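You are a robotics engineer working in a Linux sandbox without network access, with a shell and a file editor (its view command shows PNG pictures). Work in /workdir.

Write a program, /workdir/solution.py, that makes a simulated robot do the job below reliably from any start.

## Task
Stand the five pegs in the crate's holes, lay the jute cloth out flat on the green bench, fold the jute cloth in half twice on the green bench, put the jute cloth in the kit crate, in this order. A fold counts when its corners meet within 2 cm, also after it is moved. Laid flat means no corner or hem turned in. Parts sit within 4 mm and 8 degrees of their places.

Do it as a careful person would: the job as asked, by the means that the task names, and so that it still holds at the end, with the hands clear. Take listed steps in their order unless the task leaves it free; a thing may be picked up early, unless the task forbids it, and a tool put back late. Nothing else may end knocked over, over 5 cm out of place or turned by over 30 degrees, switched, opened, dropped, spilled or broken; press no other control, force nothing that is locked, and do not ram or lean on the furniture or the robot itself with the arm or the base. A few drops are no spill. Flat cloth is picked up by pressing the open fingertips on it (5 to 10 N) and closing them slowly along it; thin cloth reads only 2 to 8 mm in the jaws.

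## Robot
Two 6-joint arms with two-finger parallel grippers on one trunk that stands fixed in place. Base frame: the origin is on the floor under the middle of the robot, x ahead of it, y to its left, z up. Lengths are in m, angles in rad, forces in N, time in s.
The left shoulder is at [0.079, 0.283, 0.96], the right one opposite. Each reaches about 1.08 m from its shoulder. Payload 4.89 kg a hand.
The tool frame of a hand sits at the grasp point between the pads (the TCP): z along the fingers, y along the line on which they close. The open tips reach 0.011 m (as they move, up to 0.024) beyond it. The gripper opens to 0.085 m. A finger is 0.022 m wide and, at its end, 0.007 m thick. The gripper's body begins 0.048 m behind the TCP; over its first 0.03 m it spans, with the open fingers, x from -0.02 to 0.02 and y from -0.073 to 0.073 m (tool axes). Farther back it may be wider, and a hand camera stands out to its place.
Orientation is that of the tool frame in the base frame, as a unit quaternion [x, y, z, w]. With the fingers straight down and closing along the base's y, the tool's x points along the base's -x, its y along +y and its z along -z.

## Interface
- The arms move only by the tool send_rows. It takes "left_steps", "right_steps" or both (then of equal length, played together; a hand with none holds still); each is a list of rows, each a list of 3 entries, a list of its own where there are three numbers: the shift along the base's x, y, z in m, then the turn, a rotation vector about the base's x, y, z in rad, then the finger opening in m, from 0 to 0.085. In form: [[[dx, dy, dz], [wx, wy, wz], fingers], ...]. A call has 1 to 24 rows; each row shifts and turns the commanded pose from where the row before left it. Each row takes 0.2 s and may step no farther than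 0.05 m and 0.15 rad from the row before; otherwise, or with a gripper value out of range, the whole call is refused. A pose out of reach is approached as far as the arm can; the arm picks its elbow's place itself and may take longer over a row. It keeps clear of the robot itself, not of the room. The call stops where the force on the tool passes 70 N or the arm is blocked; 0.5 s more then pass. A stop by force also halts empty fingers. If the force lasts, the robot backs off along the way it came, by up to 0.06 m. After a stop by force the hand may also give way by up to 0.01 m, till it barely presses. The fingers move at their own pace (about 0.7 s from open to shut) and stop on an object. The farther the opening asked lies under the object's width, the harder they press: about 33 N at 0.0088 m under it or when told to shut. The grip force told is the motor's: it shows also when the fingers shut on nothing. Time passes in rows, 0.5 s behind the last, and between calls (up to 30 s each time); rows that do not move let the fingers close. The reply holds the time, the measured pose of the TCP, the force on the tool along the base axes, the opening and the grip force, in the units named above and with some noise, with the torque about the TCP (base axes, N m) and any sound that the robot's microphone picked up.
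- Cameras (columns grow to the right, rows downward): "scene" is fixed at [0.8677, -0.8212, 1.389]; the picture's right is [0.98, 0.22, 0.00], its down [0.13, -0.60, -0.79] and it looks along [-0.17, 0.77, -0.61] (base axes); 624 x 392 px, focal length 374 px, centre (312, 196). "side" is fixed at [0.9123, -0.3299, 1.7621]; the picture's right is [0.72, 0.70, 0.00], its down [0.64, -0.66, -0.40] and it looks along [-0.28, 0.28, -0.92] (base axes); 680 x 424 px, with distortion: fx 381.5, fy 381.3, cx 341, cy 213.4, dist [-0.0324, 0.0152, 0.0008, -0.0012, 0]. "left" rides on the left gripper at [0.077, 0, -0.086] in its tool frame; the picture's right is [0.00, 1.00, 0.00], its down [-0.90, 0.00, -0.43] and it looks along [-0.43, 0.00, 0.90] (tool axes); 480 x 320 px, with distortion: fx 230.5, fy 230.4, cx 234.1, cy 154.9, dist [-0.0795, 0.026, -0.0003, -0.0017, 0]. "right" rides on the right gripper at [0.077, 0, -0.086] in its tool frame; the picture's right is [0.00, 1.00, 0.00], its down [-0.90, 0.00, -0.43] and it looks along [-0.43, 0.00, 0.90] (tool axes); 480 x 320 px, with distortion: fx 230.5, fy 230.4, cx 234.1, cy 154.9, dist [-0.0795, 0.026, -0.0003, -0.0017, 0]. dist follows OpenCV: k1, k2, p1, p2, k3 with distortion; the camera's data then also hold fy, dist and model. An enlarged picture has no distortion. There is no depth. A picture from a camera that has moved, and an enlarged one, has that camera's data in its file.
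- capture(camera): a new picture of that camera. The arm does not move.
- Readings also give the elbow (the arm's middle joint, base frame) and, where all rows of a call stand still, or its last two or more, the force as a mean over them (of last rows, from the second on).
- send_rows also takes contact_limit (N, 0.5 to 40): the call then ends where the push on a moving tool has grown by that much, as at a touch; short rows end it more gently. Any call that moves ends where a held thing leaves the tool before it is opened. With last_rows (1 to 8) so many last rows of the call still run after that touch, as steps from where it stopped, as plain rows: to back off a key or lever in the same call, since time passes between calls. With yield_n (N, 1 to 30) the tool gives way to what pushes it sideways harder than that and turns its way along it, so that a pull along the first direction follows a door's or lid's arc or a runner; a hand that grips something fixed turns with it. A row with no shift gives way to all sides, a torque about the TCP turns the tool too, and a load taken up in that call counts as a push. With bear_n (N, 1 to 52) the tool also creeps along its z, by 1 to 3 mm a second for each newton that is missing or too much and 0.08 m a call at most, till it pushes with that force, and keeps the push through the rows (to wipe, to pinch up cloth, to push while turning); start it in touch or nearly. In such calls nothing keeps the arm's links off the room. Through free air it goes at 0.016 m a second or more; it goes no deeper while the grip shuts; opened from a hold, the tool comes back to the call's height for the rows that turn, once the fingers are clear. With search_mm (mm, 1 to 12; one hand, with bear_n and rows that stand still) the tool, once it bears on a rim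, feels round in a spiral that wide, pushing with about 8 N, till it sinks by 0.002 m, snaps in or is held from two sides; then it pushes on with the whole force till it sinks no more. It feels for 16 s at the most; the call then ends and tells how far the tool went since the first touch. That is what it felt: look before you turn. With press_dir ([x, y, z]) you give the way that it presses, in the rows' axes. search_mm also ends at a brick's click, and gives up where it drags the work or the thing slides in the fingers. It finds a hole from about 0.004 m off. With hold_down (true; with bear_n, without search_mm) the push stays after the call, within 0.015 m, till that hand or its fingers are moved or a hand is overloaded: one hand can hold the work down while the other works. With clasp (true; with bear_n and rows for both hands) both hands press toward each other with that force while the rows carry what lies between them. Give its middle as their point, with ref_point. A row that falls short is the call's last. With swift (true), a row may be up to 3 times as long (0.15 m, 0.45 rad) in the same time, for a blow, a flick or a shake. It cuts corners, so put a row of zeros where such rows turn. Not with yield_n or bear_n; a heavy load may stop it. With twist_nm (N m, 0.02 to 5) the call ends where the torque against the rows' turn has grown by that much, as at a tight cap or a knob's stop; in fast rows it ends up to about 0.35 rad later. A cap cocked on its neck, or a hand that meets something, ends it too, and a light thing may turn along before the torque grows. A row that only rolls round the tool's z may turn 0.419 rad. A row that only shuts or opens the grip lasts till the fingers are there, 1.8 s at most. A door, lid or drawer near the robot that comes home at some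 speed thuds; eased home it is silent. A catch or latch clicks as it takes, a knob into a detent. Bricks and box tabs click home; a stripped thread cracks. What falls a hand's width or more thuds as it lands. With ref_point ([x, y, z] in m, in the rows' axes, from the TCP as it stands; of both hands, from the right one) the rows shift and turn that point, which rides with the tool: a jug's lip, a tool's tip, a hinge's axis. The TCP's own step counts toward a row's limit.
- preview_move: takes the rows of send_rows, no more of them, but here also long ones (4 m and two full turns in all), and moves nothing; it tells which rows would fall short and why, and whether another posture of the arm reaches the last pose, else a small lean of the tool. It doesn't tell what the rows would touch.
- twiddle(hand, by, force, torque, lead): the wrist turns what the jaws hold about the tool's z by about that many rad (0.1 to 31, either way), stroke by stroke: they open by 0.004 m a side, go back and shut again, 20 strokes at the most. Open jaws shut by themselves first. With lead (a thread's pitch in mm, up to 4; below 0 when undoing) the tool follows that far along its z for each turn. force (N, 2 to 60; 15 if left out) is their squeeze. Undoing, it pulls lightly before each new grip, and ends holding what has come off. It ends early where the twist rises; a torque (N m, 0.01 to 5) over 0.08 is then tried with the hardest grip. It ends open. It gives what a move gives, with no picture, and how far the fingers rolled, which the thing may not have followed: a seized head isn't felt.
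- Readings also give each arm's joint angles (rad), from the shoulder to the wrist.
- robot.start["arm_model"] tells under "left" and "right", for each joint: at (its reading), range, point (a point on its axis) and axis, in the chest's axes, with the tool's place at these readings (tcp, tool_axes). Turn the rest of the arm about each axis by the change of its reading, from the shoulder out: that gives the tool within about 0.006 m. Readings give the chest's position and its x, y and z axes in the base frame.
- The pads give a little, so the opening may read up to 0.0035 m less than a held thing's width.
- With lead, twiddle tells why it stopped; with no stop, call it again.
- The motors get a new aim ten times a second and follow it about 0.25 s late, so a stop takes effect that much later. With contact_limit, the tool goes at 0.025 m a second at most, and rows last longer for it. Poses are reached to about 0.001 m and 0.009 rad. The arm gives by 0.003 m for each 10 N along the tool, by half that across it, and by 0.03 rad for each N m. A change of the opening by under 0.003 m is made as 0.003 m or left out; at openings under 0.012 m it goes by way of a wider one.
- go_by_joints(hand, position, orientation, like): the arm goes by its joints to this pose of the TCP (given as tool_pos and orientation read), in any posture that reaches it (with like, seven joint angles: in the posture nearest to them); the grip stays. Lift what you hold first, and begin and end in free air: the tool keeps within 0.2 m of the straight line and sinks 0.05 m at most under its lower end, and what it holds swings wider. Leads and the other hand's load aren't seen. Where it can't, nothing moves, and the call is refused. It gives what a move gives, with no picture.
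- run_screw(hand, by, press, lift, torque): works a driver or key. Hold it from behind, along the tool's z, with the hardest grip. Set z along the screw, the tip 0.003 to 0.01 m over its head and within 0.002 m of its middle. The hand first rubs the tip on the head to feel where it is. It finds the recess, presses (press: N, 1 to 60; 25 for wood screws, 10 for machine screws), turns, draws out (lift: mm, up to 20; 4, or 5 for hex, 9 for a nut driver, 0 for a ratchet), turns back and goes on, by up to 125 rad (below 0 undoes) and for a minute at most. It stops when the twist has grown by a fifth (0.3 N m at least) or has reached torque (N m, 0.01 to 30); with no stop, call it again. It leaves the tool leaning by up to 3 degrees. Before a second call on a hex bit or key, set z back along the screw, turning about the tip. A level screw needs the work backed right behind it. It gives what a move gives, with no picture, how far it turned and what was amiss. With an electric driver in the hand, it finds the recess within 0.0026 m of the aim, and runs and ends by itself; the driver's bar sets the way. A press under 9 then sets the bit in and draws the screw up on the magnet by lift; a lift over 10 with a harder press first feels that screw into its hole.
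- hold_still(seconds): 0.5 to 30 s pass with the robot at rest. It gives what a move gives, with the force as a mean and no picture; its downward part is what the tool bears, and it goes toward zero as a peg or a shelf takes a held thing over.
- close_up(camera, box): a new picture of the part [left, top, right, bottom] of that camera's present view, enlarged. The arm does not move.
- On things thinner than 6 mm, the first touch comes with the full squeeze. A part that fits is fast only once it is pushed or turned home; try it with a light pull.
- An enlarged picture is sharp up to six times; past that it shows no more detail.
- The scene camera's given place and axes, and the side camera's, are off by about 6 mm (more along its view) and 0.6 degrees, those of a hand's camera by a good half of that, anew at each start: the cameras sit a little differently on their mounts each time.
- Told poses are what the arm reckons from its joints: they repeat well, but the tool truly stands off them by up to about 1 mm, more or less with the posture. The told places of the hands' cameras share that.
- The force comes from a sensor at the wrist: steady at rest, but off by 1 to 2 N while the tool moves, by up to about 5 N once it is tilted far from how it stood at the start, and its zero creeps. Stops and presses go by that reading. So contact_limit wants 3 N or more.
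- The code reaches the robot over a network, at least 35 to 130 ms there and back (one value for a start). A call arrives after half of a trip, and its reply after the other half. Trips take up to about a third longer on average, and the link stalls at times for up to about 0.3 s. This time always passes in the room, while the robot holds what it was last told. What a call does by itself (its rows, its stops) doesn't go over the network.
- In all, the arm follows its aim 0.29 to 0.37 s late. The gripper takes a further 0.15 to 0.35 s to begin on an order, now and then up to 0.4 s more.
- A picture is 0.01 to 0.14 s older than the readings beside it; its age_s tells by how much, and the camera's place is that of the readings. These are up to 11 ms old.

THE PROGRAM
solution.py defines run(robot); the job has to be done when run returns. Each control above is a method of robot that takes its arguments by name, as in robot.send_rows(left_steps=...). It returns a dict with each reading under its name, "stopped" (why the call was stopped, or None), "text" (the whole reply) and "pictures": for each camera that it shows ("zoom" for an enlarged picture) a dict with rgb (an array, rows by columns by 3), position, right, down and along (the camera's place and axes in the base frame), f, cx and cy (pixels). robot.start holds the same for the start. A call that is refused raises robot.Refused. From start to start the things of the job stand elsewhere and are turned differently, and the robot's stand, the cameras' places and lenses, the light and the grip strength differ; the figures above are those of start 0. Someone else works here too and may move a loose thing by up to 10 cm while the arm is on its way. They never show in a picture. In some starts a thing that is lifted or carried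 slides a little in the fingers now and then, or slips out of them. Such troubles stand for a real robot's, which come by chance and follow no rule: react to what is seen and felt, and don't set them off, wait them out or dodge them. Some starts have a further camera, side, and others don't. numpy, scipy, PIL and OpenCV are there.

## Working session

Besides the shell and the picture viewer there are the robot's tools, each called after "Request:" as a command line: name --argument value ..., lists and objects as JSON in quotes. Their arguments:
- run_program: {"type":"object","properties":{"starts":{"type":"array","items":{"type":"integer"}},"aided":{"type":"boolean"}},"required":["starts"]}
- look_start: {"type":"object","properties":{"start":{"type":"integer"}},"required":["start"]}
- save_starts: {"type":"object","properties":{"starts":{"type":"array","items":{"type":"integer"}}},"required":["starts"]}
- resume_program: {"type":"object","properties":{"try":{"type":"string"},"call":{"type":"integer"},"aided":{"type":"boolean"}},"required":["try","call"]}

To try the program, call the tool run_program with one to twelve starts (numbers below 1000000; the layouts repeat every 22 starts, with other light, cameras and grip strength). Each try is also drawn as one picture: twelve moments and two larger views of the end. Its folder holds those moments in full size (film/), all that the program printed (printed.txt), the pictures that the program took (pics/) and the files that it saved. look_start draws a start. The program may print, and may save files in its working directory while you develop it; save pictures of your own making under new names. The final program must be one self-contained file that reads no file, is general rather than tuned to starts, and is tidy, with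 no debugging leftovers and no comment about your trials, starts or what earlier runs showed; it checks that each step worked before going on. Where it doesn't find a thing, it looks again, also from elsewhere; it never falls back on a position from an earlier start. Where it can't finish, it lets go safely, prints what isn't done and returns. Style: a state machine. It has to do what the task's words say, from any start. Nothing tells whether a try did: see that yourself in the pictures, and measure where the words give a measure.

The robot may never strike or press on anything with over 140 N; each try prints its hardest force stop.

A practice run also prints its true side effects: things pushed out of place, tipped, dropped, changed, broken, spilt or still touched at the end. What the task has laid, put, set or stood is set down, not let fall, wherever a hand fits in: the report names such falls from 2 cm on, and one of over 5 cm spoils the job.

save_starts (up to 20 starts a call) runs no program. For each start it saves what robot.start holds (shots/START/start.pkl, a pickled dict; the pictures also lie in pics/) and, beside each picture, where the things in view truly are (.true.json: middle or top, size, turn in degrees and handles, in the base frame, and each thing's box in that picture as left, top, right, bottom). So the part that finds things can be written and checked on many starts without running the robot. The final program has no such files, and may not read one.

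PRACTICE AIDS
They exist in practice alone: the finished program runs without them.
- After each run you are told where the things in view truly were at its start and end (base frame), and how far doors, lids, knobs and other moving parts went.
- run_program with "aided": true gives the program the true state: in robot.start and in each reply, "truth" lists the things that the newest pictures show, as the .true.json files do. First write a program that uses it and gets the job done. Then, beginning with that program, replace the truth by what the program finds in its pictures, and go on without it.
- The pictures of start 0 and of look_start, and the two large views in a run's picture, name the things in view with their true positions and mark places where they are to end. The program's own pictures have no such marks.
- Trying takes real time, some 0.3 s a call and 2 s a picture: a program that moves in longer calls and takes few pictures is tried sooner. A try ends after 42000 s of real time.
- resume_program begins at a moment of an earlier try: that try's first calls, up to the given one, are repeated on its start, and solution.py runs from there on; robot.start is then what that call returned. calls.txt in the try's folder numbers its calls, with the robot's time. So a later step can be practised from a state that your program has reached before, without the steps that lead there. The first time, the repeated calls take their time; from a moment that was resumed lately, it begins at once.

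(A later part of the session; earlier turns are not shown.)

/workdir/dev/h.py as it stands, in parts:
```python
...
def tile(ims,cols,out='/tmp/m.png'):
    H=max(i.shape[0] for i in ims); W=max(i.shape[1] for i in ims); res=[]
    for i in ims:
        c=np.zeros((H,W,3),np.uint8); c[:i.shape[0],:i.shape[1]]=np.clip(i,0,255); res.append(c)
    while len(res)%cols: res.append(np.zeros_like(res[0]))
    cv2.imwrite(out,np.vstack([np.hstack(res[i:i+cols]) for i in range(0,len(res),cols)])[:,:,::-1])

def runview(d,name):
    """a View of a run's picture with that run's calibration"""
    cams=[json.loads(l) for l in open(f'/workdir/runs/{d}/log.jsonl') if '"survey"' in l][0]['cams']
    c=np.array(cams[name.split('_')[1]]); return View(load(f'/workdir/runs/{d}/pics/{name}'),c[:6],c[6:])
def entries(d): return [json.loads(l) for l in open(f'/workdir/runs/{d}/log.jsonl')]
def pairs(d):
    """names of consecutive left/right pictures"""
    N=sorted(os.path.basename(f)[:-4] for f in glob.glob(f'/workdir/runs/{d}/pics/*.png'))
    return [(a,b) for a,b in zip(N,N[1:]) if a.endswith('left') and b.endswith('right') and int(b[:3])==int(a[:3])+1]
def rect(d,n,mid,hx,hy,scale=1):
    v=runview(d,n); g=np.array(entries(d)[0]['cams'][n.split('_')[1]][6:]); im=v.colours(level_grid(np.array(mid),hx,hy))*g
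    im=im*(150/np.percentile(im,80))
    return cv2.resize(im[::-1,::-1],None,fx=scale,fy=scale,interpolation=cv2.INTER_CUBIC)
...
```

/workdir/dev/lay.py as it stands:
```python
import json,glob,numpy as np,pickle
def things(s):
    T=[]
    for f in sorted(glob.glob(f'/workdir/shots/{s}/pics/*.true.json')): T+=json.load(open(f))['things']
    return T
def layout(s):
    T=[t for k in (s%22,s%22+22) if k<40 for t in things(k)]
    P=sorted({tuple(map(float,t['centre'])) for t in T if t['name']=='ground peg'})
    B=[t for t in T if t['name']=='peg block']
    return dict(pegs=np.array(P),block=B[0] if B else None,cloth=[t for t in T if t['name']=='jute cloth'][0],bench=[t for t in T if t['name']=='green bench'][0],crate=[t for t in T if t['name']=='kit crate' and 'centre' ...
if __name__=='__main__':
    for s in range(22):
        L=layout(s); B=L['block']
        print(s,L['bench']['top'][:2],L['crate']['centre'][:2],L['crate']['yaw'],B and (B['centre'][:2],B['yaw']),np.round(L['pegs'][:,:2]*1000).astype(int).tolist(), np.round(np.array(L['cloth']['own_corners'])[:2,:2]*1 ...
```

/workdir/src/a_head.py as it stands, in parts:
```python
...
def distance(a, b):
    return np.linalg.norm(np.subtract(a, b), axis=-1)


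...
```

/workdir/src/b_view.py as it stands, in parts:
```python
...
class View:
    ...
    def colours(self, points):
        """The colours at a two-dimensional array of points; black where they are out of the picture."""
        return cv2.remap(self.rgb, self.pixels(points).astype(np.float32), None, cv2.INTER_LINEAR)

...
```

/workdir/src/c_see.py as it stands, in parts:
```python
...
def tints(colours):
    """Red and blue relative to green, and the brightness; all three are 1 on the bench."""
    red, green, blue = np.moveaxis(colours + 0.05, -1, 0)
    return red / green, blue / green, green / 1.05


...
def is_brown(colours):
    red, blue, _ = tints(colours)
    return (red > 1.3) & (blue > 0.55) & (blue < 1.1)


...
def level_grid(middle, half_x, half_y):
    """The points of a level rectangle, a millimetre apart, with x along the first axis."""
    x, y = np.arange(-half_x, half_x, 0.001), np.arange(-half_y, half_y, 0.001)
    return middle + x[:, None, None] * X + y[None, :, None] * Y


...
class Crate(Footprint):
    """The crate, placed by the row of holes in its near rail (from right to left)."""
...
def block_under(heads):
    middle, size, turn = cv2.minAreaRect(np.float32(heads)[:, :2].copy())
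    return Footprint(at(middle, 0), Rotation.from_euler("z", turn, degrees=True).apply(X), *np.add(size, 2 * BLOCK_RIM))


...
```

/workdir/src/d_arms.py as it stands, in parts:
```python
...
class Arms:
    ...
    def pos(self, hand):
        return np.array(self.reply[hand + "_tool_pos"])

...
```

```bash
cd /workdir && cat dev/wrap.py dev/mkres.py dev/r_f3.py dev/r_f2.py dev/lg.py dev/h.py dev/z2.py dev/ed.py dev/v.sh; ls runs | tail -20
```

```text
# ======== dev wrapper
import json as _json
def log(**k):
    with open('log.jsonl','a') as f: f.write(_json.dumps(k,default=lambda o:np.round(o,4).tolist())+'\n')
class Spy:
    def __init__(s,r): s.r=r; s.start=r.start; s.Refused=r.Refused; s.truth=r.start.get('truth',[]); s.clock=r.start['clock']; s.n=0
    def __getattr__(s,name):
        def call(**k):
            rep=getattr(s.r,name)(**k); s.n+=1; s.truth=rep.get('truth',s.truth); s.clock=rep.get('clock',s.clock)
            if name=='send_rows':
                odd=[l for l in rep["text"].split("\n") if not l.startswith(("clock","left_","right_","chest","left joints","right joints","stops so far"))]
                odd=[o for o in odd if 'changed by as much' not in o]
                if odd: log(t=s.clock,n=s.n,odd=odd)
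            return rep
        return call
    def things(s,name): return [t for t in s.truth if t['name']==name]
def spied(robot):
    spy=Spy(robot); job=Job(spy); A=job.arms
    def truth():
        c=spy.things('jute cloth'); k=[t for t in spy.things('kit crate') if 'centre' in t]
        return dict(C=c[0]['own_corners'] if c else None,Q=c[0]['corners'] if c else None,open=c[0]['lies_open'] if c else None,crate=[*k[0]['centre'],k[0]['yaw']] if k else None,
                    pegs=[[*t['centre'],t['tilt']] for t in spy.things('ground peg')])
    def hook(name,extra=None):
        f=getattr(job,name)
        def g(*a,**k):
            try: r=f(*a,**k)
            except Setback as e:
                log(tag=name,t=spy.clock,n=spy.n,setback=str(e),gaps=[A.gap(h) for h in HANDS],**truth()); raise
            log(tag=name,t=spy.clock,n=spy.n,gaps=[A.gap(h) for h in HANDS],**truth(),**(extra(r,*a) if extra else {})); return r
        g.__name__=name; setattr(job,name,g)
    hook('survey',lambda r:dict(top=job.top,front=job.front,holes=job.crate.holes,cams={h:np.r_[c[0],c[1]] for h,c in A.cameras.items()}))
    hook('read_crate',lambda r:dict(holes=job.crate.holes,free=job.free))
    hook('take_peg',lambda r,h,p,g,w:dict(peg=p))
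    hook('measure_fallen',lambda r,h:dict(peg=r))
    hook('see_peg',lambda r,v,l=None:dict(peg=A.to_base('right',job.peg),level=l))
    hook('see_cloth',lambda r,*a:dict(near=r,far=far_corners(job.cloth),lane=round(job.lane(),3),area=len(job.cloth)))
    hook('judge_cloth',lambda r:dict(sizes=job.sizes,next=r.__name__))
    hook('fold_once',lambda r:dict(free=job.free_hem))
    for n in ('choose_peg','draw_peg','pass_peg','set_peg','find_fallen','pick_fallen','lay_peg','recover_peg','recover_cloth','take_overhang','pinch_crease','spread','fold_twice','stow','check_crate','draw_onto_bench'): hook(n)
    return job,spy
"""usage: mkres.py run runner  -> solution.py with the job's knowledge from that run's log"""
import sys,json,glob,numpy as np
d,runner=sys.argv[1:3]
E=[json.loads(l) for l in open(f'/workdir/runs/{d}/log.jsonl')]
sv=[e for e in E if e.get('tag')=='survey'][0]
holes=[e for e in E if e.get('tag')=='read_crate' and 'holes' in e][-1]['holes']
drawn=[e['peg'][0] for e in E if e.get('tag')=='take_peg' and 'peg' in e and abs(e['peg'][0][2]-e['peg'][1][2])>0.09]
src=''.join(open(f).read() for f in sorted(glob.glob('/workdir/src/[a-z]_*.py')))+open('/workdir/dev/wrap.py').read()
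src+=f'''
def restored(robot):
    import pickle
    robot.start.setdefault('arm_model',{{'left':{{'point':[[0.06,0.42,0]]}},'right':{{'point':[[0.06,-0.42,0]]}}}})
    job,spy=spied(robot); A=job.arms
    job.top,job.front={sv['top']},{sv['front']}; job.crate=Crate(np.array({holes})); job.drawn=[np.array(p) for p in {drawn}]
    A.cameras={{h:(np.array(c[:6]),np.array(c[6:])) for h,c in {sv['cams']}.items()}}
    A.asked={{h:0 if A.gap(h)<0.012 else min(round(A.gap(h)*200)/200,FULL_GAP) for h in HANDS}}; job.done=1
    log(tag='survey',t=0,n=0,gaps=[0,0],top=job.top,front=job.front,cams={sv['cams']})
    log(tag='read_crate',t=0,n=0,gaps=[0,0],holes=job.crate.holes)
    return job,spy
'''
open('/workdir/solution.py','w').write(src+open(f'/workdir/dev/{runner}.py').read())
def side_looks(job):
    A=job.arms; c=corner(job.cloth,X,-Y)
    A.move(right=A.reaching('right',c+(0,0,0.08),upright(0),FULL_GAP)); A.look('right')
    A.move(right=by_tips(at(c+(-0.05,0,0),job.top+0.1),pitched(X,0.75),FULL_GAP)); A.look('right')
def run(robot):
    job,spy=restored(robot); job.folds=2; A=job.arms
    job.see_cloth(); c=corner(job.cloth,X,-Y); rot=upright(0)
    def P(dy,z): return by_tips(at(c+(-0.012,dy,0),job.top+z),rot,0)
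    A.follow({'right':[P(0.035,0.08),P(0.035,0.025),P(0.018,0.018),P(0.008,0.008)]},(0.045,0.03,0.01,0.006))
    A.follow({'right':[Pose()]*12},bear_n=12)
    A.follow({'right':[Pose(A.pos('right')+0.06*Z)]},0.01)
    job.see_cloth(); side_looks(job)
def side_looks(job):
    A=job.arms; c=corner(job.cloth,X,-Y)
    A.move(right=A.reaching('right',c+(0,0,0.08),upright(0),FULL_GAP)); A.look('right')
    A.move(right=by_tips(at(c+(-0.05,0,0),job.top+0.1),pitched(X,0.75),FULL_GAP)); A.look('right')
def run(robot):
    job,spy=restored(robot); job.folds=1
    V.update(VAR)
    job.judge_cloth()(); job.judge_cloth(); side_looks(job)
import sys,json,numpy as np
np.set_printoptions(precision=1,suppress=True,linewidth=220)
d=sys.argv[1]; tags=sys.argv[2:]
for l in open(f'runs/{d}/log.jsonl'):
    e=json.loads(l); tag=e.get('tag','odd')
    if tags and tag not in tags: continue
    s=f"{e['t']:6.1f} n{e['n']:3d} {tag}"
    if tag=='odd': print(s,[o[:150] for o in e['odd']]); continue
    s+=f" gaps {np.array(e['gaps'])*1000}"
    if 'setback' in e: s+=' SETBACK '+e['setback']
    cr=e.get('crate')
    if 'holes' in e and cr:
        a=np.radians(cr[3]+90); c,sn=np.cos(a),np.sin(a)
        H=np.array([[cr[0]+c*-0.1435-sn*k*0.048,cr[1]+sn*-0.1435+c*k*0.048] for k in range(-2,3)])
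        s+=f" holeerr {((np.array(e['holes'])[:,:2]-H)*1000)[[0,4]].ravel()} free {e.get('free')}"
    if tag=='survey' and 'top' in e: s+=f" top {e['top']} front {e['front']} cams {[ (np.array(v)[:6]*1000).round(1).tolist() for v in e['cams'].values()]}"
    if 'peg' in e:
        P=np.array(e['peg']); T=np.array(e['pegs']); 
        if len(T):
            m=P[0]+(P[1]-P[0])*0.475; k=np.argmin(np.linalg.norm(T[:,:3]-m,axis=1)); s+=f" peg {P.ravel()*1000} miderr {(m-T[k,:3])*1000} tilt {T[k,3]}"
    if cr: s+=f" crate {np.array(cr[:2])*1000} {cr[3]}"
    if 'near' in e:
        s+=f" near {np.array([e['near'][h][:2] for h in ('left','right')]).ravel()*1000} far {np.array([e['far'][h][:2] for h in ('left','right')]).ravel()*1000} lane {e['lane']} area {e['area']}"
    if 'sizes' in e: s+=f" sizes {np.array(e['sizes'])*1000} -> {e['next']}"
    if 'free' in e and tag=='fold_once': s+=f" free {np.array([e['free'][h][:2] for h in ('left','right')]).ravel()*1000}"
    if tag in('see_cloth','take_overhang','spread','fold_once','fold_twice','stow','check_crate','pinch_crease','draw_onto_bench') and e['C']: s+=f"\n            C {(np.array(e['C'])*1000).round().astype(int).tolist()} open {e['open']}"
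    print(s)
import sys,glob,json,time,pickle,os
sys.path.insert(0,'/workdir/dev')
exec(''.join(open(f).read() for f in sorted(glob.glob('/workdir/src/[a-z]_*.py'))))
np.set_printoptions(precision=2,suppress=True,linewidth=200)
from lay import layout
def load(path):
    p=json.load(open(path+'.json')); p['rgb']=cv2.imread(path+'.png')[:,:,::-1].copy(); return p
def tool_of(p):
    A=np.array([p['right'],p['down'],p['along']]); al=unit([-0.43,0,0.9028]); A0=np.array([[0,1,0],[-al[2],0,al[0]],al])
    R=Rotation.from_matrix(A.T@A0); return np.array(p['position'])-R.apply([0.0775,0.0003,-0.0867]),R
def start(s): return pickle.load(open(f'/workdir/shots/{s}/start.pkl','rb'))
def sview(S,h):
    p=S['pictures'][h]; return View(p,mount_error(p,np.array(S[h+'_tool_pos']),Rotation.from_quat(S[h+'_orientation'])))
def tile(ims,cols,out='/tmp/m.png'):
    H=max(i.shape[0] for i in ims); W=max(i.shape[1] for i in ims); res=[]
    for i in ims:
        c=np.zeros((H,W,3),np.uint8); c[:i.shape[0],:i.shape[1]]=np.clip(i,0,255); res.append(c)
    while len(res)%cols: res.append(np.zeros_like(res[0]))
    cv2.imwrite(out,np.vstack([np.hstack(res[i:i+cols]) for i in range(0,len(res),cols)])[:,:,::-1])

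def runview(d,name):
    """a View of a run's picture with that run's calibration"""
    cams=[json.loads(l) for l in open(f'/workdir/runs/{d}/log.jsonl') if '"survey"' in l][0]['cams']
    c=np.array(cams[name.split('_')[1]]); return View(load(f'/workdir/runs/{d}/pics/{name}'),c[:6],c[6:])
def entries(d): return [json.loads(l) for l in open(f'/workdir/runs/{d}/log.jsonl')]
def pairs(d):
    """names of consecutive left/right pictures"""
    N=sorted(os.path.basename(f)[:-4] for f in glob.glob(f'/workdir/runs/{d}/pics/*.png'))
    return [(a,b) for a,b in zip(N,N[1:]) if a.endswith('left') and b.endswith('right') and int(b[:3])==int(a[:3])+1]
def rect(d,n,mid,hx,hy,scale=1):
    v=runview(d,n); g=np.array(entries(d)[0]['cams'][n.split('_')[1]][6:]); im=v.colours(level_grid(np.array(mid),hx,hy))*g
    im=im*(150/np.percentile(im,80))
    return cv2.resize(im[::-1,::-1],None,fx=scale,fy=scale,interpolation=cv2.INTER_CUBIC)
def tri(views,pix,guess):
    return optimize.least_squares(lambda p:np.concatenate([v.pixels(p)-q for v,q in zip(views,pix)]),guess,x_scale=0.001)
exec(open('/workdir/dev/h.py').read())
ims=[]
for d in sys.argv[1:]:
    F=sorted(glob.glob(f'/workdir/runs/{d}/pics/*_right.png'))[-3:]
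    for f,box in zip(F,((slice(40,220),slice(140,320)),(slice(30,210),slice(180,360)),(slice(20,200),slice(180,360)))):
        ims.append(cv2.resize(cv2.imread(f)[:,:,::-1][box],None,fx=2,fy=2,interpolation=cv2.INTER_CUBIC))
tile(ims,3)
def sub(path,old,new):
    s=open(path).read(); assert s.count(old)==1,(path,s.count(old),old); open(path,'w').write(s.replace(old,new))
def between(path,a,b,new):
    s=open(path).read(); assert s.count(a)==1,(path,a); i=s.index(a); j=s.index(b,i+1) if b else len(s); open(path,'w').write(s[:i]+new+s[j:])
#!/bin/bash
# v.sh run runner 'dict(...)'
cd /workdir; echo "VAR=$3" > dev/r_v.py; cat dev/$2.py >> dev/r_v.py; python3 dev/mkres.py $1 r_v
020_start45
021_start0
021_start2
021_start43
021_start45
021_start47
021_start52
022_start2
022_start43
023_start0
023_start43
023_start45
023_start52
023_start53
023_start54
023_start55
023_start56
024_start0
025_start0
026_start0
```

View /workdir/start0/pics/000_side.png

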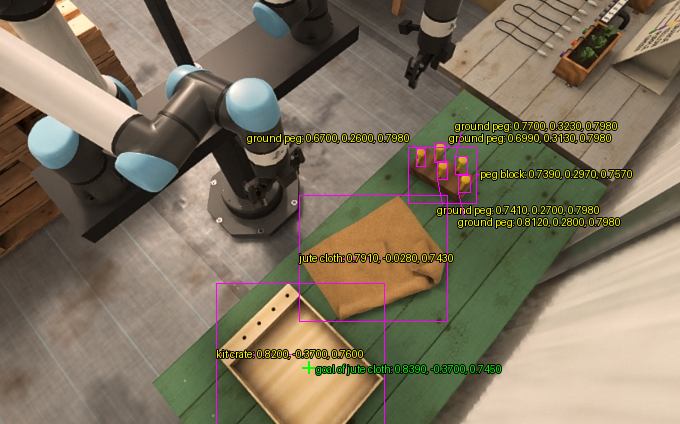

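```bash
cd /workdir && python3 dev/z2.py 024_start0 026_start0; python3 dev/lg.py 026_start0; python3 dev/lg.py 023_start53 see_cloth fold_twice stow check_crate judge_cloth | tail -30; cat shots/0/pics/*side*.true.json | head -c 3000
```

```text
   0.0 n  0 survey gaps [0 0] top 0.7393631960853984 front 0.5853699789263014 cams [[-5.3, -3.8, 5.5, 0.0, 0.0, 2.0], [1.4, -1.3, 1.5, 0.0, 0.0, 4.3]]
   0.0 n  0 read_crate gaps [0 0]
 349.1 n  2 see_cloth gaps [85.1 85.1] crate [ 819. -370.] -90.0 near [ 560.4  -12.9  559.2 -187.9] far [ 793.4  -32.   781.4 -200. ] lane -0.01 area 38743
            C [[561, -186, 744], [570, -185, 736], [564, -185, 737], [559, -181, 737]] open 0.26
 359.7 n  7 see_cloth gaps [85.1 85.1] crate [ 819. -370.] -90.0 near [ 563.6  -12.3  558.5 -187.3] far [ 796.4  -42.   778.4 -207. ] lane -0.01 area 38597
            C [[559, -185, 743], [569, -184, 735], [563, -184, 736], [558, -180, 735]] open 0.26
 237.9 n156 see_cloth gaps [85.1 85.1] crate [ 818. -320.] -90.0 near [692.2 270.4 674.  -74.9] far [936.4 257.3 893.4 -81.7] lane 0.028 area 78343
            C [[692, 269, 742], [674, -75, 742], [710, 23, 742], [827, 170, 743]] open 0.55
 237.9 n156 judge_cloth gaps [85.1 85.1] crate [ 818. -320.] -90.0 sizes [244.5 219.5 345.8 341.7   3.    2.6  13.9   7.1] -> spread
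 250.8 n162 see_cloth gaps [85.1 85.1] crate [ 818. -320.] -90.0 near [ 570.4  202.3  569.4 -141.8] far [ 808.4  208.3  787.4 -137.7] lane 0.028 area 76793
            C [[566, 202, 732], [566, -142, 736], [602, -39, 742], [713, 114, 743]] open 0.56
 275.0 n172 see_cloth gaps [84.7 84.7] crate [ 818. -320.] -90.0 near [ 604.1  202.4  606.6 -152. ] far [1041.4  210.3 1041.4 -145.7] lane 0.028 area 143957
            C [[1041, 207, 742], [1043, -147, 741], [606, -151, 741], [606, 201, 743]] open 1.0
 275.0 n172 judge_cloth gaps [84.7 84.7] crate [ 818. -320.] -90.0 sizes [437.3 434.9 354.4 356.    3.1   2.9   4.2   4.2] -> fold_once
 286.8 n178 see_cloth gaps [84.7 85.1] crate [ 818. -320.] -90.0 near [ 569.4  206.4  569.4 -147.6] far [1001.4  212.3  999.4 -145.7] lane 0.028 area 126497
            C [[1002, 210, 741], [1001, -147, 741], [566, -147, 731], [566, 203, 734]] open 0.99
 312.7 n190 see_cloth gaps [85.1 85.1] crate [ 818. -320.] -90.0 near [ 607.5  209.9  607.3 -147.5] far [ 829.4  204.3  829.4 -155.7] lane 0.028 area 77736
            C [[612, 208, 741], [612, -147, 741], [606, -146, 743], [609, 208, 744]] open 0.52
 312.7 n190 judge_cloth gaps [85.1 85.1] crate [ 818. -320.] -90.0 sizes [222.  222.2 357.4 360.    3.9   3.    3.6   2.8] -> fold_twice
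 324.5 n196 see_cloth gaps [85.1 85.1] crate [ 818. -320.] -90.0 near [ 568.4  207.4  565.3 -150.6] far [ 784.4  200.3  783.4 -158.7] lane 0.028 area 73999
            C [[569, 205, 732], [568, -150, 735], [562, -150, 735], [565, 204, 739]] open 0.51
 352.0 n205 fold_twice gaps [44.4 14.8] crate [ 818. -320.] -90.0
            C [[564, -152, 741], [569, -148, 734], [560, -147, 731], [564, -151, 736]] open 0.26
 355.9 n208 see_cloth gaps [85.1 85.1] crate [ 818. -320.] -90.0 near [ 558.    22.2  563.7 -160.1] far [ 792.4    6.3  778.4 -177.7] lane 0.028 area 39835
            C [[564, -152, 741], [569, -148, 734], [560, -147, 731], [564, -151, 736]] open 0.26
 355.9 n208 judge_cloth gaps [85.1 85.1] crate [ 818. -320.] -90.0 sizes [235.  215.4 182.4 184.5   2.4  10.1   7.1   1. ] -> draw_onto_bench
 364.9 n214 see_cloth gaps [85.1 85.1] crate [ 818. -320.] -90.0 near [ 597.4   24.4  598.3 -158.6] far [ 835.4    1.3  821.4 -165.7] lane 0.028 area 40183
            C [[603, -154, 748], [605, -150, 741], [597, -148, 743], [602, -152, 743]] open 0.26
 364.9 n214 judge_cloth gaps [85.1 85.1] crate [ 818. -320.] -90.0 sizes [239.1 223.2 183.  167.6   2.3   8.1   1.    5.4] -> stow
 373.5 n220 see_cloth gaps [85.1 85.1] crate [ 818. -320.] -90.0 near [ 560.    23.2  564.6 -156.2] far [ 794.4  -26.7  785.4 -166.7] lane 0.028 area 38224
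            C [[565, -153, 744], [569, -149, 735], [561, -148, 735], [565, -152, 739]] open 0.26
 399.8 n229 stow gaps [85.1 35.5] crate [ 818. -320.] -90.0
            C [[727, -398, 752], [725, -400, 746], [718, -396, 747], [723, -402, 747]] open 0.27
 403.2 n231 check_crate gaps [85.1 85.1] crate [ 818. -320.] -90.0
            C [[727, -398, 752], [725, -400, 746], [718, -396, 747], [723, -402, 747]] open 0.27
{"time_s": 0.0, "things": [{"name": "ground peg", "centre": [0.67, 0.26, 0.798], "size": [0.024, 0.024, 0.106], "yaw": -82.0, "tilt": 3, "foot_top_z": [0.744, 0.852], "box": [416, 148, 425, 166]}, {"name": "ground peg", "centre": [0.699, 0.313, 0.798], "size": [0.024, 0.024, 0.106], "yaw": -82.0, "tilt": 3, "foot_top_z": [0.744, 0.852], "box": [434, 143, 445, 162]}, {"name": "ground peg", "centre": [0.741, 0.27, 0.798], "size": [0.024, 0.024, 0.106], "yaw": -82.0, "tilt": 3, "foot_top_z": [0.744, 0.852], "box": [437, 161, 447, 179]}, {"name": "ground peg", "centre": [0.77, 0.323, 0.798], "size": [0.024, 0.024, 0.106], "yaw": -82.0, "tilt": 3, "foot_top_z": [0.744, 0.852], "box": [455, 156, 467, 174]}, {"name": "ground peg", "centre": [0.812, 0.28, 0.798], "size": [0.024, 0.024, 0.106], "yaw": -82.0, "tilt": 3, "foot_top_z": [0.744, 0.852], "box": [458, 175, 470, 192]}, {"name": "jute cloth", "centre": [0.791, -0.028, 0.743], "corners": [[0.688, 0.161, 0.741], [0.61, -0.175, 0.742], [0.817, -0.22, 0.746], [0.905, 0.109, 0.745]], "top_z": 0.778, "own_corners": [[0.688, 0.161, 0.741], [0.61, -0.175, 0.742], [0.663, -0.083, 0.742], [0.806, 0.04, 0.743]], "lies_open": 0.56, "box": [299, 195, 447, 321]}, {"name": "green bench", "top": [0.86, -0.01, 0.74], "size": [1.27, 0.54], "yaw": -90.0}, {"name": "kit crate", "top": [0.839, -0.37, 0.745], "size": [0.228, 0.279],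 "yaw": -90.0}, {"name": "peg block", "centre": [0.739, 0.297, 0.757], "size": [0.085, 0.18, 0.035], "yaw": -82.0, "tilt": 0, "foot_top_z": [0.74, 0.775], "box": [408, 147, 476, 203]}, {"name": "kit crate", "centre": [0.82, -0.37, 0.76], "size": [0.24, 0.33, 0.04], "yaw": -90.0, "tilt": 0, "foot_top_z": [0.74, 0.78], "box": [216, 283, 384, 430]}]}
```

View /tmp/m.png

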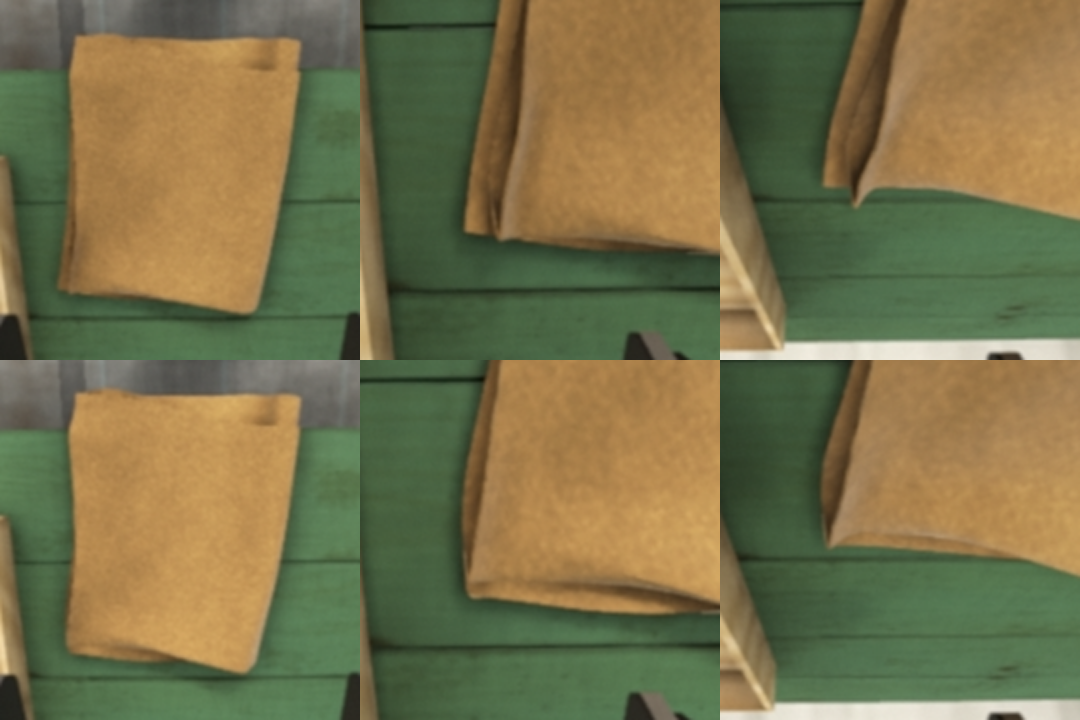

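```bash
cd /workdir && ls runs/023_start53/pics | tail -8; ls -d runs/02[0-3]*; cat > /tmp/a.py <<'E'
exec(open('/workdir/dev/h.py').read())
ims=[]
for d in ['023_start53']:
    F=sorted(glob.glob(f'/workdir/runs/{d}/pics/*_right.png'))[-3:]
    for f in F: ims.append(cv2.imread(f)[:,:,::-1])
    for f in F:
        v=runview(d,os.path.basename(f)[:-4]); r,b,g=tints(v.rgb)
        ims.append(np.dstack([np.clip((r-1)*200,0,255),np.clip((b-0.5)*400,0,255),np.clip(g*80,0,255)]))
tile(ims,3)
E
python3 /tmp/a.py
```

```text
257_left.json
257_left.png
258_right.json
258_right.png
260_right.json
260_right.png
270_right.json
270_right.png
runs/020_start0
runs/020_start2
runs/020_start43
runs/020_start45
runs/021_start0
runs/021_start2
runs/021_start43
runs/021_start45
runs/021_start47
runs/021_start52
runs/022_start2
runs/022_start43
runs/023_start0
runs/023_start43
runs/023_start45
runs/023_start52
runs/023_start53
runs/023_start54
runs/023_start55
runs/023_start56
```

View /tmp/m.png

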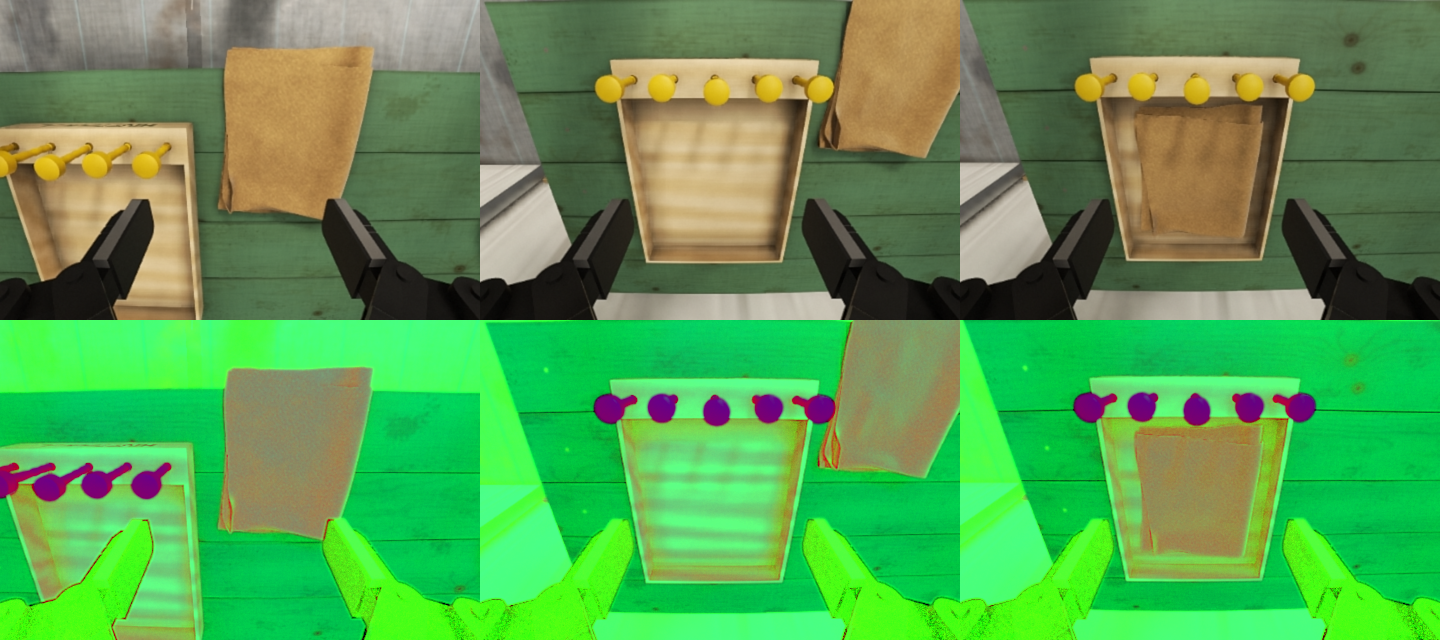

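```bash
cd /workdir && cat > /tmp/a.py <<'E'
exec(open('/workdir/dev/h.py').read())
d='023_start53'
ims=[rect(d,'270_right',(0.83,-0.32,0.752),0.17,0.13,2.5),rect(d,'258_right',(0.68,-0.07,0.746),0.17,0.13,2.5)]
tile(ims,2)
E
python3 /tmp/a.py; ls runs/023_start53 runs/023_start53/film
```

```text
runs/023_start53:
calls.txt
film
film.png
log.jsonl
pics
printed.txt
solution.py

runs/023_start53/film:
00_0s.png
01_22s.png
02_40s.png
03_65s.png
04_90s.png
05_111s.png
06_145s.png
07_175s.png
08_218s.png
09_275s.png
10_326s.png
11_403s.png
```

View /tmp/m.png

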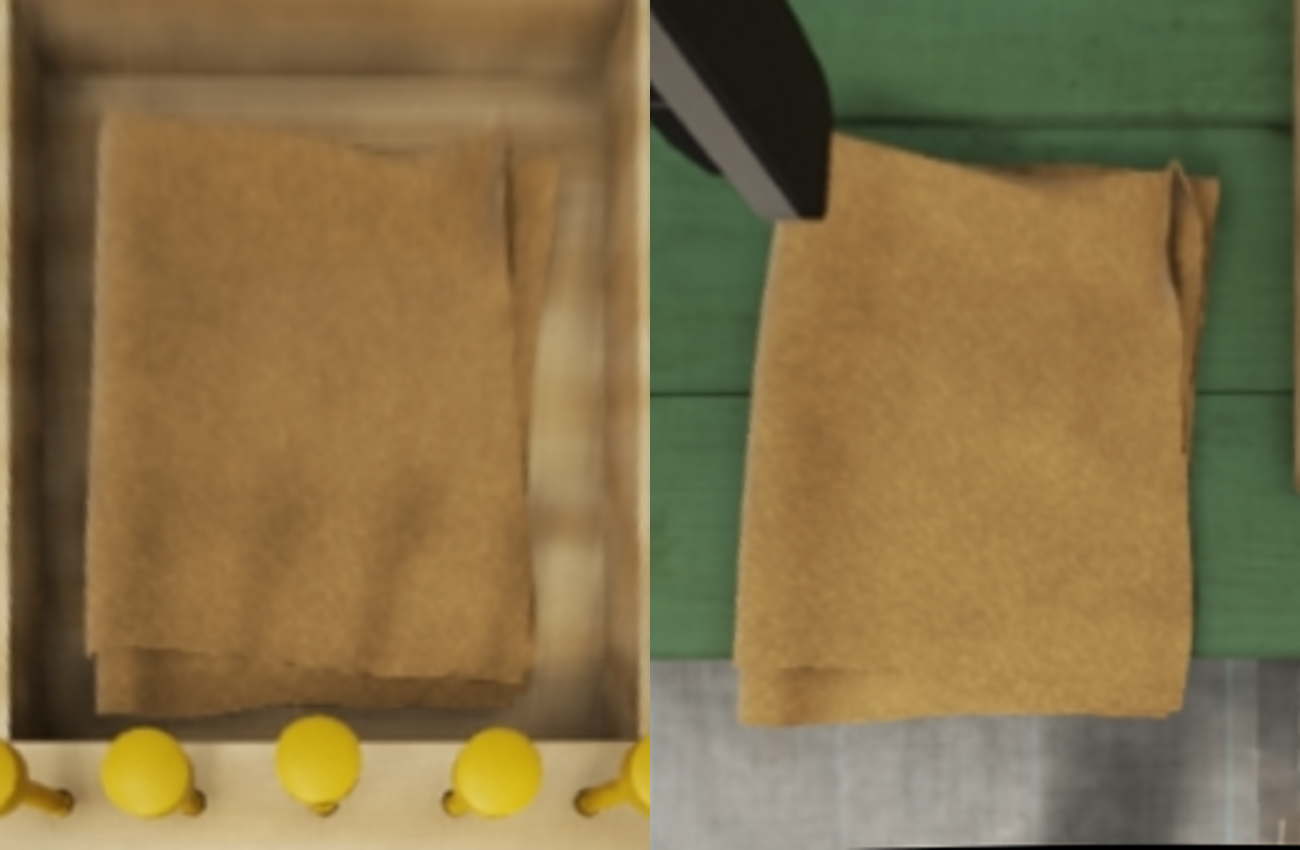

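```bash
cd /workdir && cat > /tmp/a.py <<'E'
exec(open('/workdir/dev/h.py').read())
d='023_start53'
P=pairs(d); print(P[-9:])
ims=[]
for a,b in P[-6:-2]:
    ims.append(rect(d,b,(0.70,0.03,0.744),0.16,0.21,1.5))
tile(ims,2)
E
python3 /tmp/a.py
```

```text
[('192_left', '193_right'), ('204_left', '205_right'), ('210_left', '211_right'), ('218_left', '219_right'), ('224_left', '225_right'), ('230_left', '231_right'), ('244_left', '245_right'), ('251_left', '252_right'), ('257_left', '258_right')]
```

View /tmp/m.png

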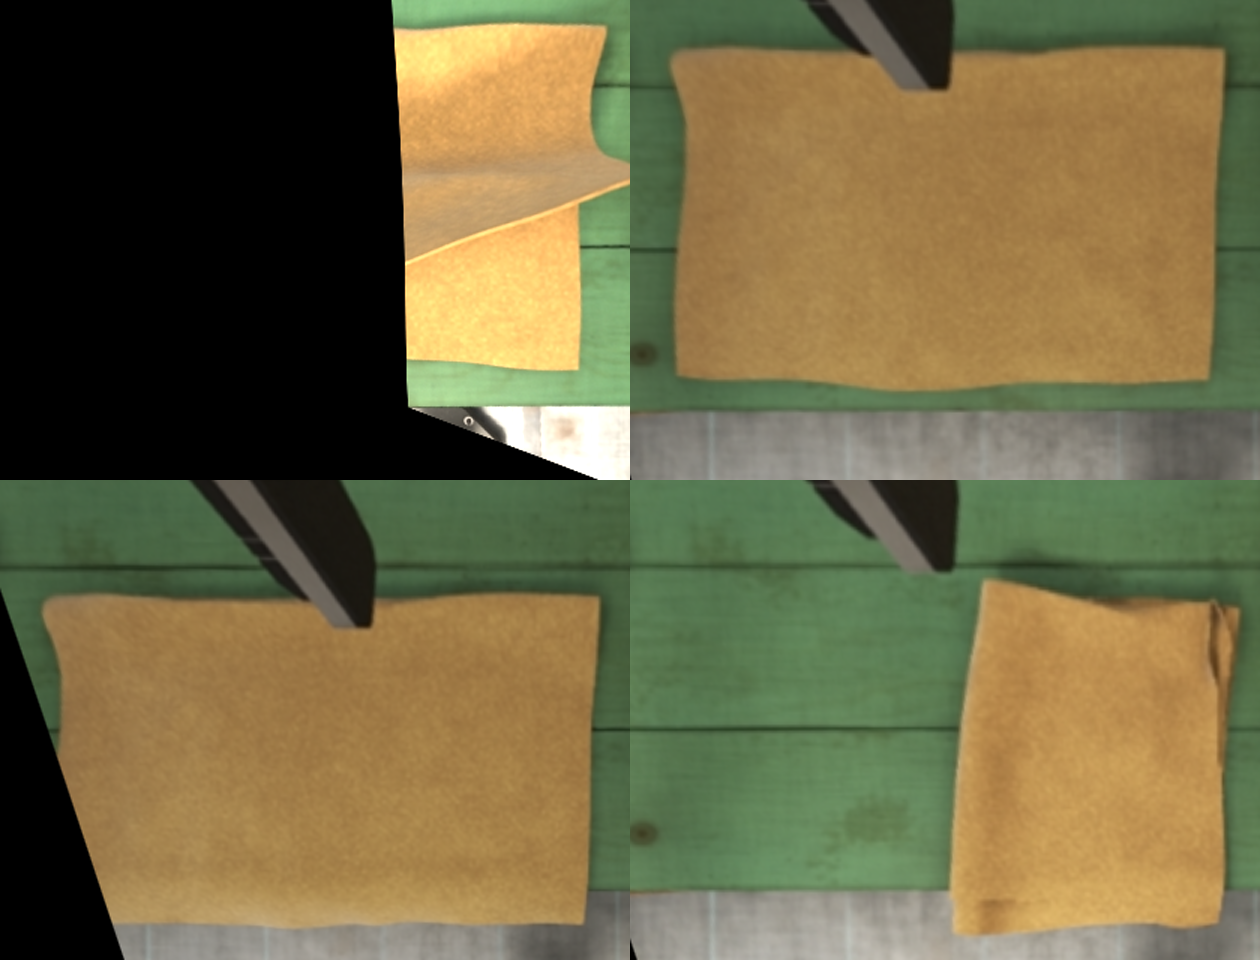

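```bash
cd /workdir && cat > /tmp/a.py <<'E'
exec(open('/workdir/dev/h.py').read())
ims=[]
for d in ['023_start53','023_start0','023_start54']:
    P=pairs(d); E=entries(d); lane=[e['lane'] for e in E if 'lane' in e][0]
    k=[i for i,(a,b) in enumerate(P) if int(a[:3])>185]
    print(d,[P[i] for i in k])
    for i in (k[2],k[3],k[4]):
        a,b=P[i]; L=rect(d,a,(0.80,lane,0.742),0.27,0.21,0.9); R=rect(d,b,(0.80,lane,0.742),0.27,0.21,0.9)
        h=L.shape[1]//2; ims.append(np.hstack([L[:,:h],R[:,h:]]))
tile(ims[:6],3)
E
python3 /tmp/a.py
```

```text
023_start53 [('192_left', '193_right'), ('204_left', '205_right'), ('210_left', '211_right'), ('218_left', '219_right'), ('224_left', '225_right'), ('230_left', '231_right'), ('244_left', '245_right'), ('251_left', '252_right'), ('257_left', '258_right')]
023_start0 [('192_left', '193_right'), ('204_left', '205_right'), ('211_left', '212_right'), ('219_left', '220_right'), ('224_left', '225_right'), ('231_left', '232_right'), ('244_left', '245_right'), ('251_left', '252_right'), ('259_left', '260_right'), ('268_left', '269_right'), ('276_left', '277_right'), ('285_left', '286_right'), ('293_left', '294_right')]
023_start54 [('192_left', '193_right'), ('203_left', '204_right'), ('210_left', '211_right'), ('218_left', '219_right'), ('224_left', '225_right'), ('230_left', '231_right'), ('244_left', '245_right'), ('250_left', '251_right'), ('259_left', '260_right'), ('267_left', '268_right'), ('276_left', '277_right'), ('284_left', '285_right'), ('293_left', '294_right')]
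```

View /tmp/m.png

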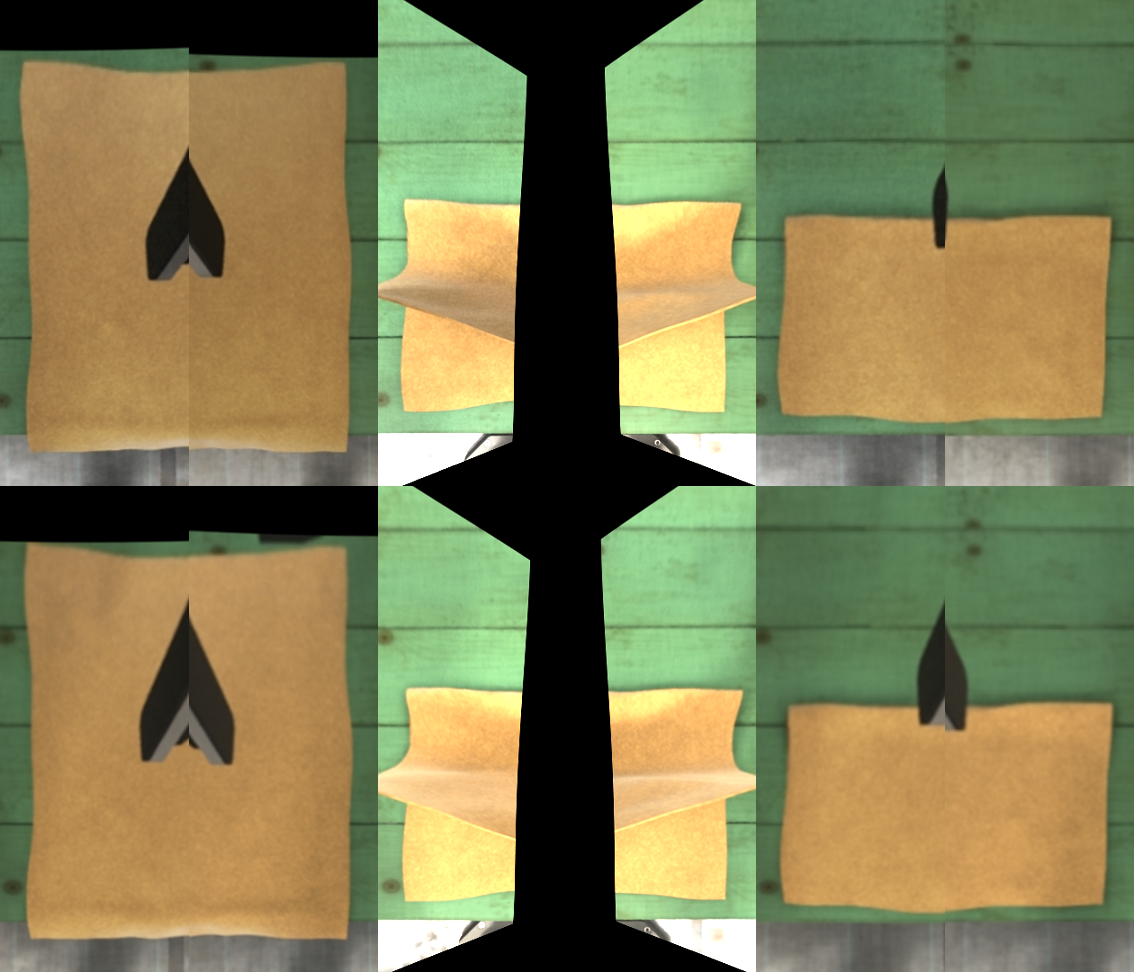

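```bash
cd /workdir && cat > /tmp/a.py <<'E'
exec(open('/workdir/dev/h.py').read())
for d in sorted(glob.glob('/workdir/runs/02[13]_*')):
    d=os.path.basename(d); E=entries(d)
    rc=[e for e in E if e.get('tag')=='read_crate' and 'holes' in e]
    cr=Crate(np.array(rc[-1]['holes']))
    out=[]
    for f in sorted(glob.glob(f'/workdir/runs/{d}/pics/*_right.png')):
        v=runview(d,os.path.basename(f)[:-4])
        if distance(v.pos[:2],cr.rail[:2]+(-0.037,0))<0.01 and v.pos[2]>1.0: out.append(v)
    res=[]
    for v in (out[1],out[-1]):
        fl=level_grid(cr.floor,0.08,0.06); rail=level_grid(cr.rail-0.012*X,0.005,0.11)
        res+= [np.median(tints(v.colours(p))[0]) for p in (rail,fl)]+[np.percentile(tints(v.colours(fl))[0],(5,95)).round(2)]
    v=out[1]; c=[e for e in E if e.get('tag')=='read_crate'][1]['C']
    pts=level_grid(np.array([0.76,cr.left+0.15,0.745]),0.04,0.04); col=v.colours(pts); b=is_brown(col)
    print(d,len(out),res,'cloth',np.percentile(tints(col)[0][b],(5,50,95)) if b.any() else None)
E
python3 /tmp/a.py 2>&1 | sed 's/np.float32//g'
```

```text
021_start0 6 [(1.5217509), (1.5317763), array([1.49, 1.56]), (1.5331309), (1.5364721), array([1.5 , 1.57])] cloth [1.67 1.76 1.79]
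021_start2 8 [(1.5521127), (1.5650849), array([1.53, 1.6 ]), (1.5765209), (1.5724013), array([1.54, 1.62])] cloth [1.74 1.79 1.81]
021_start43 8 [(1.48444), (1.5118167), array([1.47, 1.55]), (1.4987876), (1.5139401), array([1.47, 1.55])] cloth [1.71 1.74 1.78]
021_start45 8 [(1.5747337), (1.6441383), array([1.59, 1.67]), (1.5976827), (1.6440337), array([1.6 , 1.67])] cloth [1.71 1.74 1.78]
021_start47 8 [(1.5267068), (1.5408975), array([1.5 , 1.57]), (1.5506785), (1.5461156), array([1.51, 1.58])] cloth [1.7  1.76 1.79]
021_start52 8 [(1.5548339), (1.5694678), array([1.53, 1.61]), (1.5756485), (1.57568), array([1.54, 1.63])] cloth [1.75 1.77 1.8 ]
023_start0 8 [(1.5196459), (1.5318823), array([1.49, 1.56]), (1.5427722), (1.5385897), array([1.5 , 1.57])] cloth [1.67 1.76 1.79]
023_start43 8 [(1.4836206), (1.5123086), array([1.47, 1.55]), (1.4952037), (1.5143414), array([1.47, 1.55])] cloth [1.71 1.74 1.78]
023_start45 8 [(1.553056), (1.6447947), array([1.6 , 1.68]), (1.5973012), (1.6455071), array([1.6 , 1.68])] cloth [1.71 1.74 1.78]
023_start52 8 [(1.5603456), (1.5693107), array([1.53, 1.61]), (1.5792865), (1.5744526), array([1.54, 1.63])] cloth [1.75 1.77 1.8 ]
023_start53 10 [(1.4718014), (1.4999269), array([1.47, 1.53]), (1.4933479), (1.75708), array([1.73, 1.78])] cloth [1.65 1.67 1.71]
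023_start54 8 [(1.5706172), (1.5802662), array([1.55, 1.61]), (1.5850182), (1.5841761), array([1.55, 1.61])] cloth [1.75 1.77 1.79]
023_start55 8 [(1.4722548), (1.490843), array([1.46, 1.52]), (1.4994358), (1.4975157), array([1.47, 1.53])] cloth [1.65 1.67 1.72]
023_start56 8 [(1.5202489), (1.5402441), array([1.51, 1.57]), (1.541461), (1.5447037), array([1.51, 1.57])] cloth [1.68 1.73 1.76]
```

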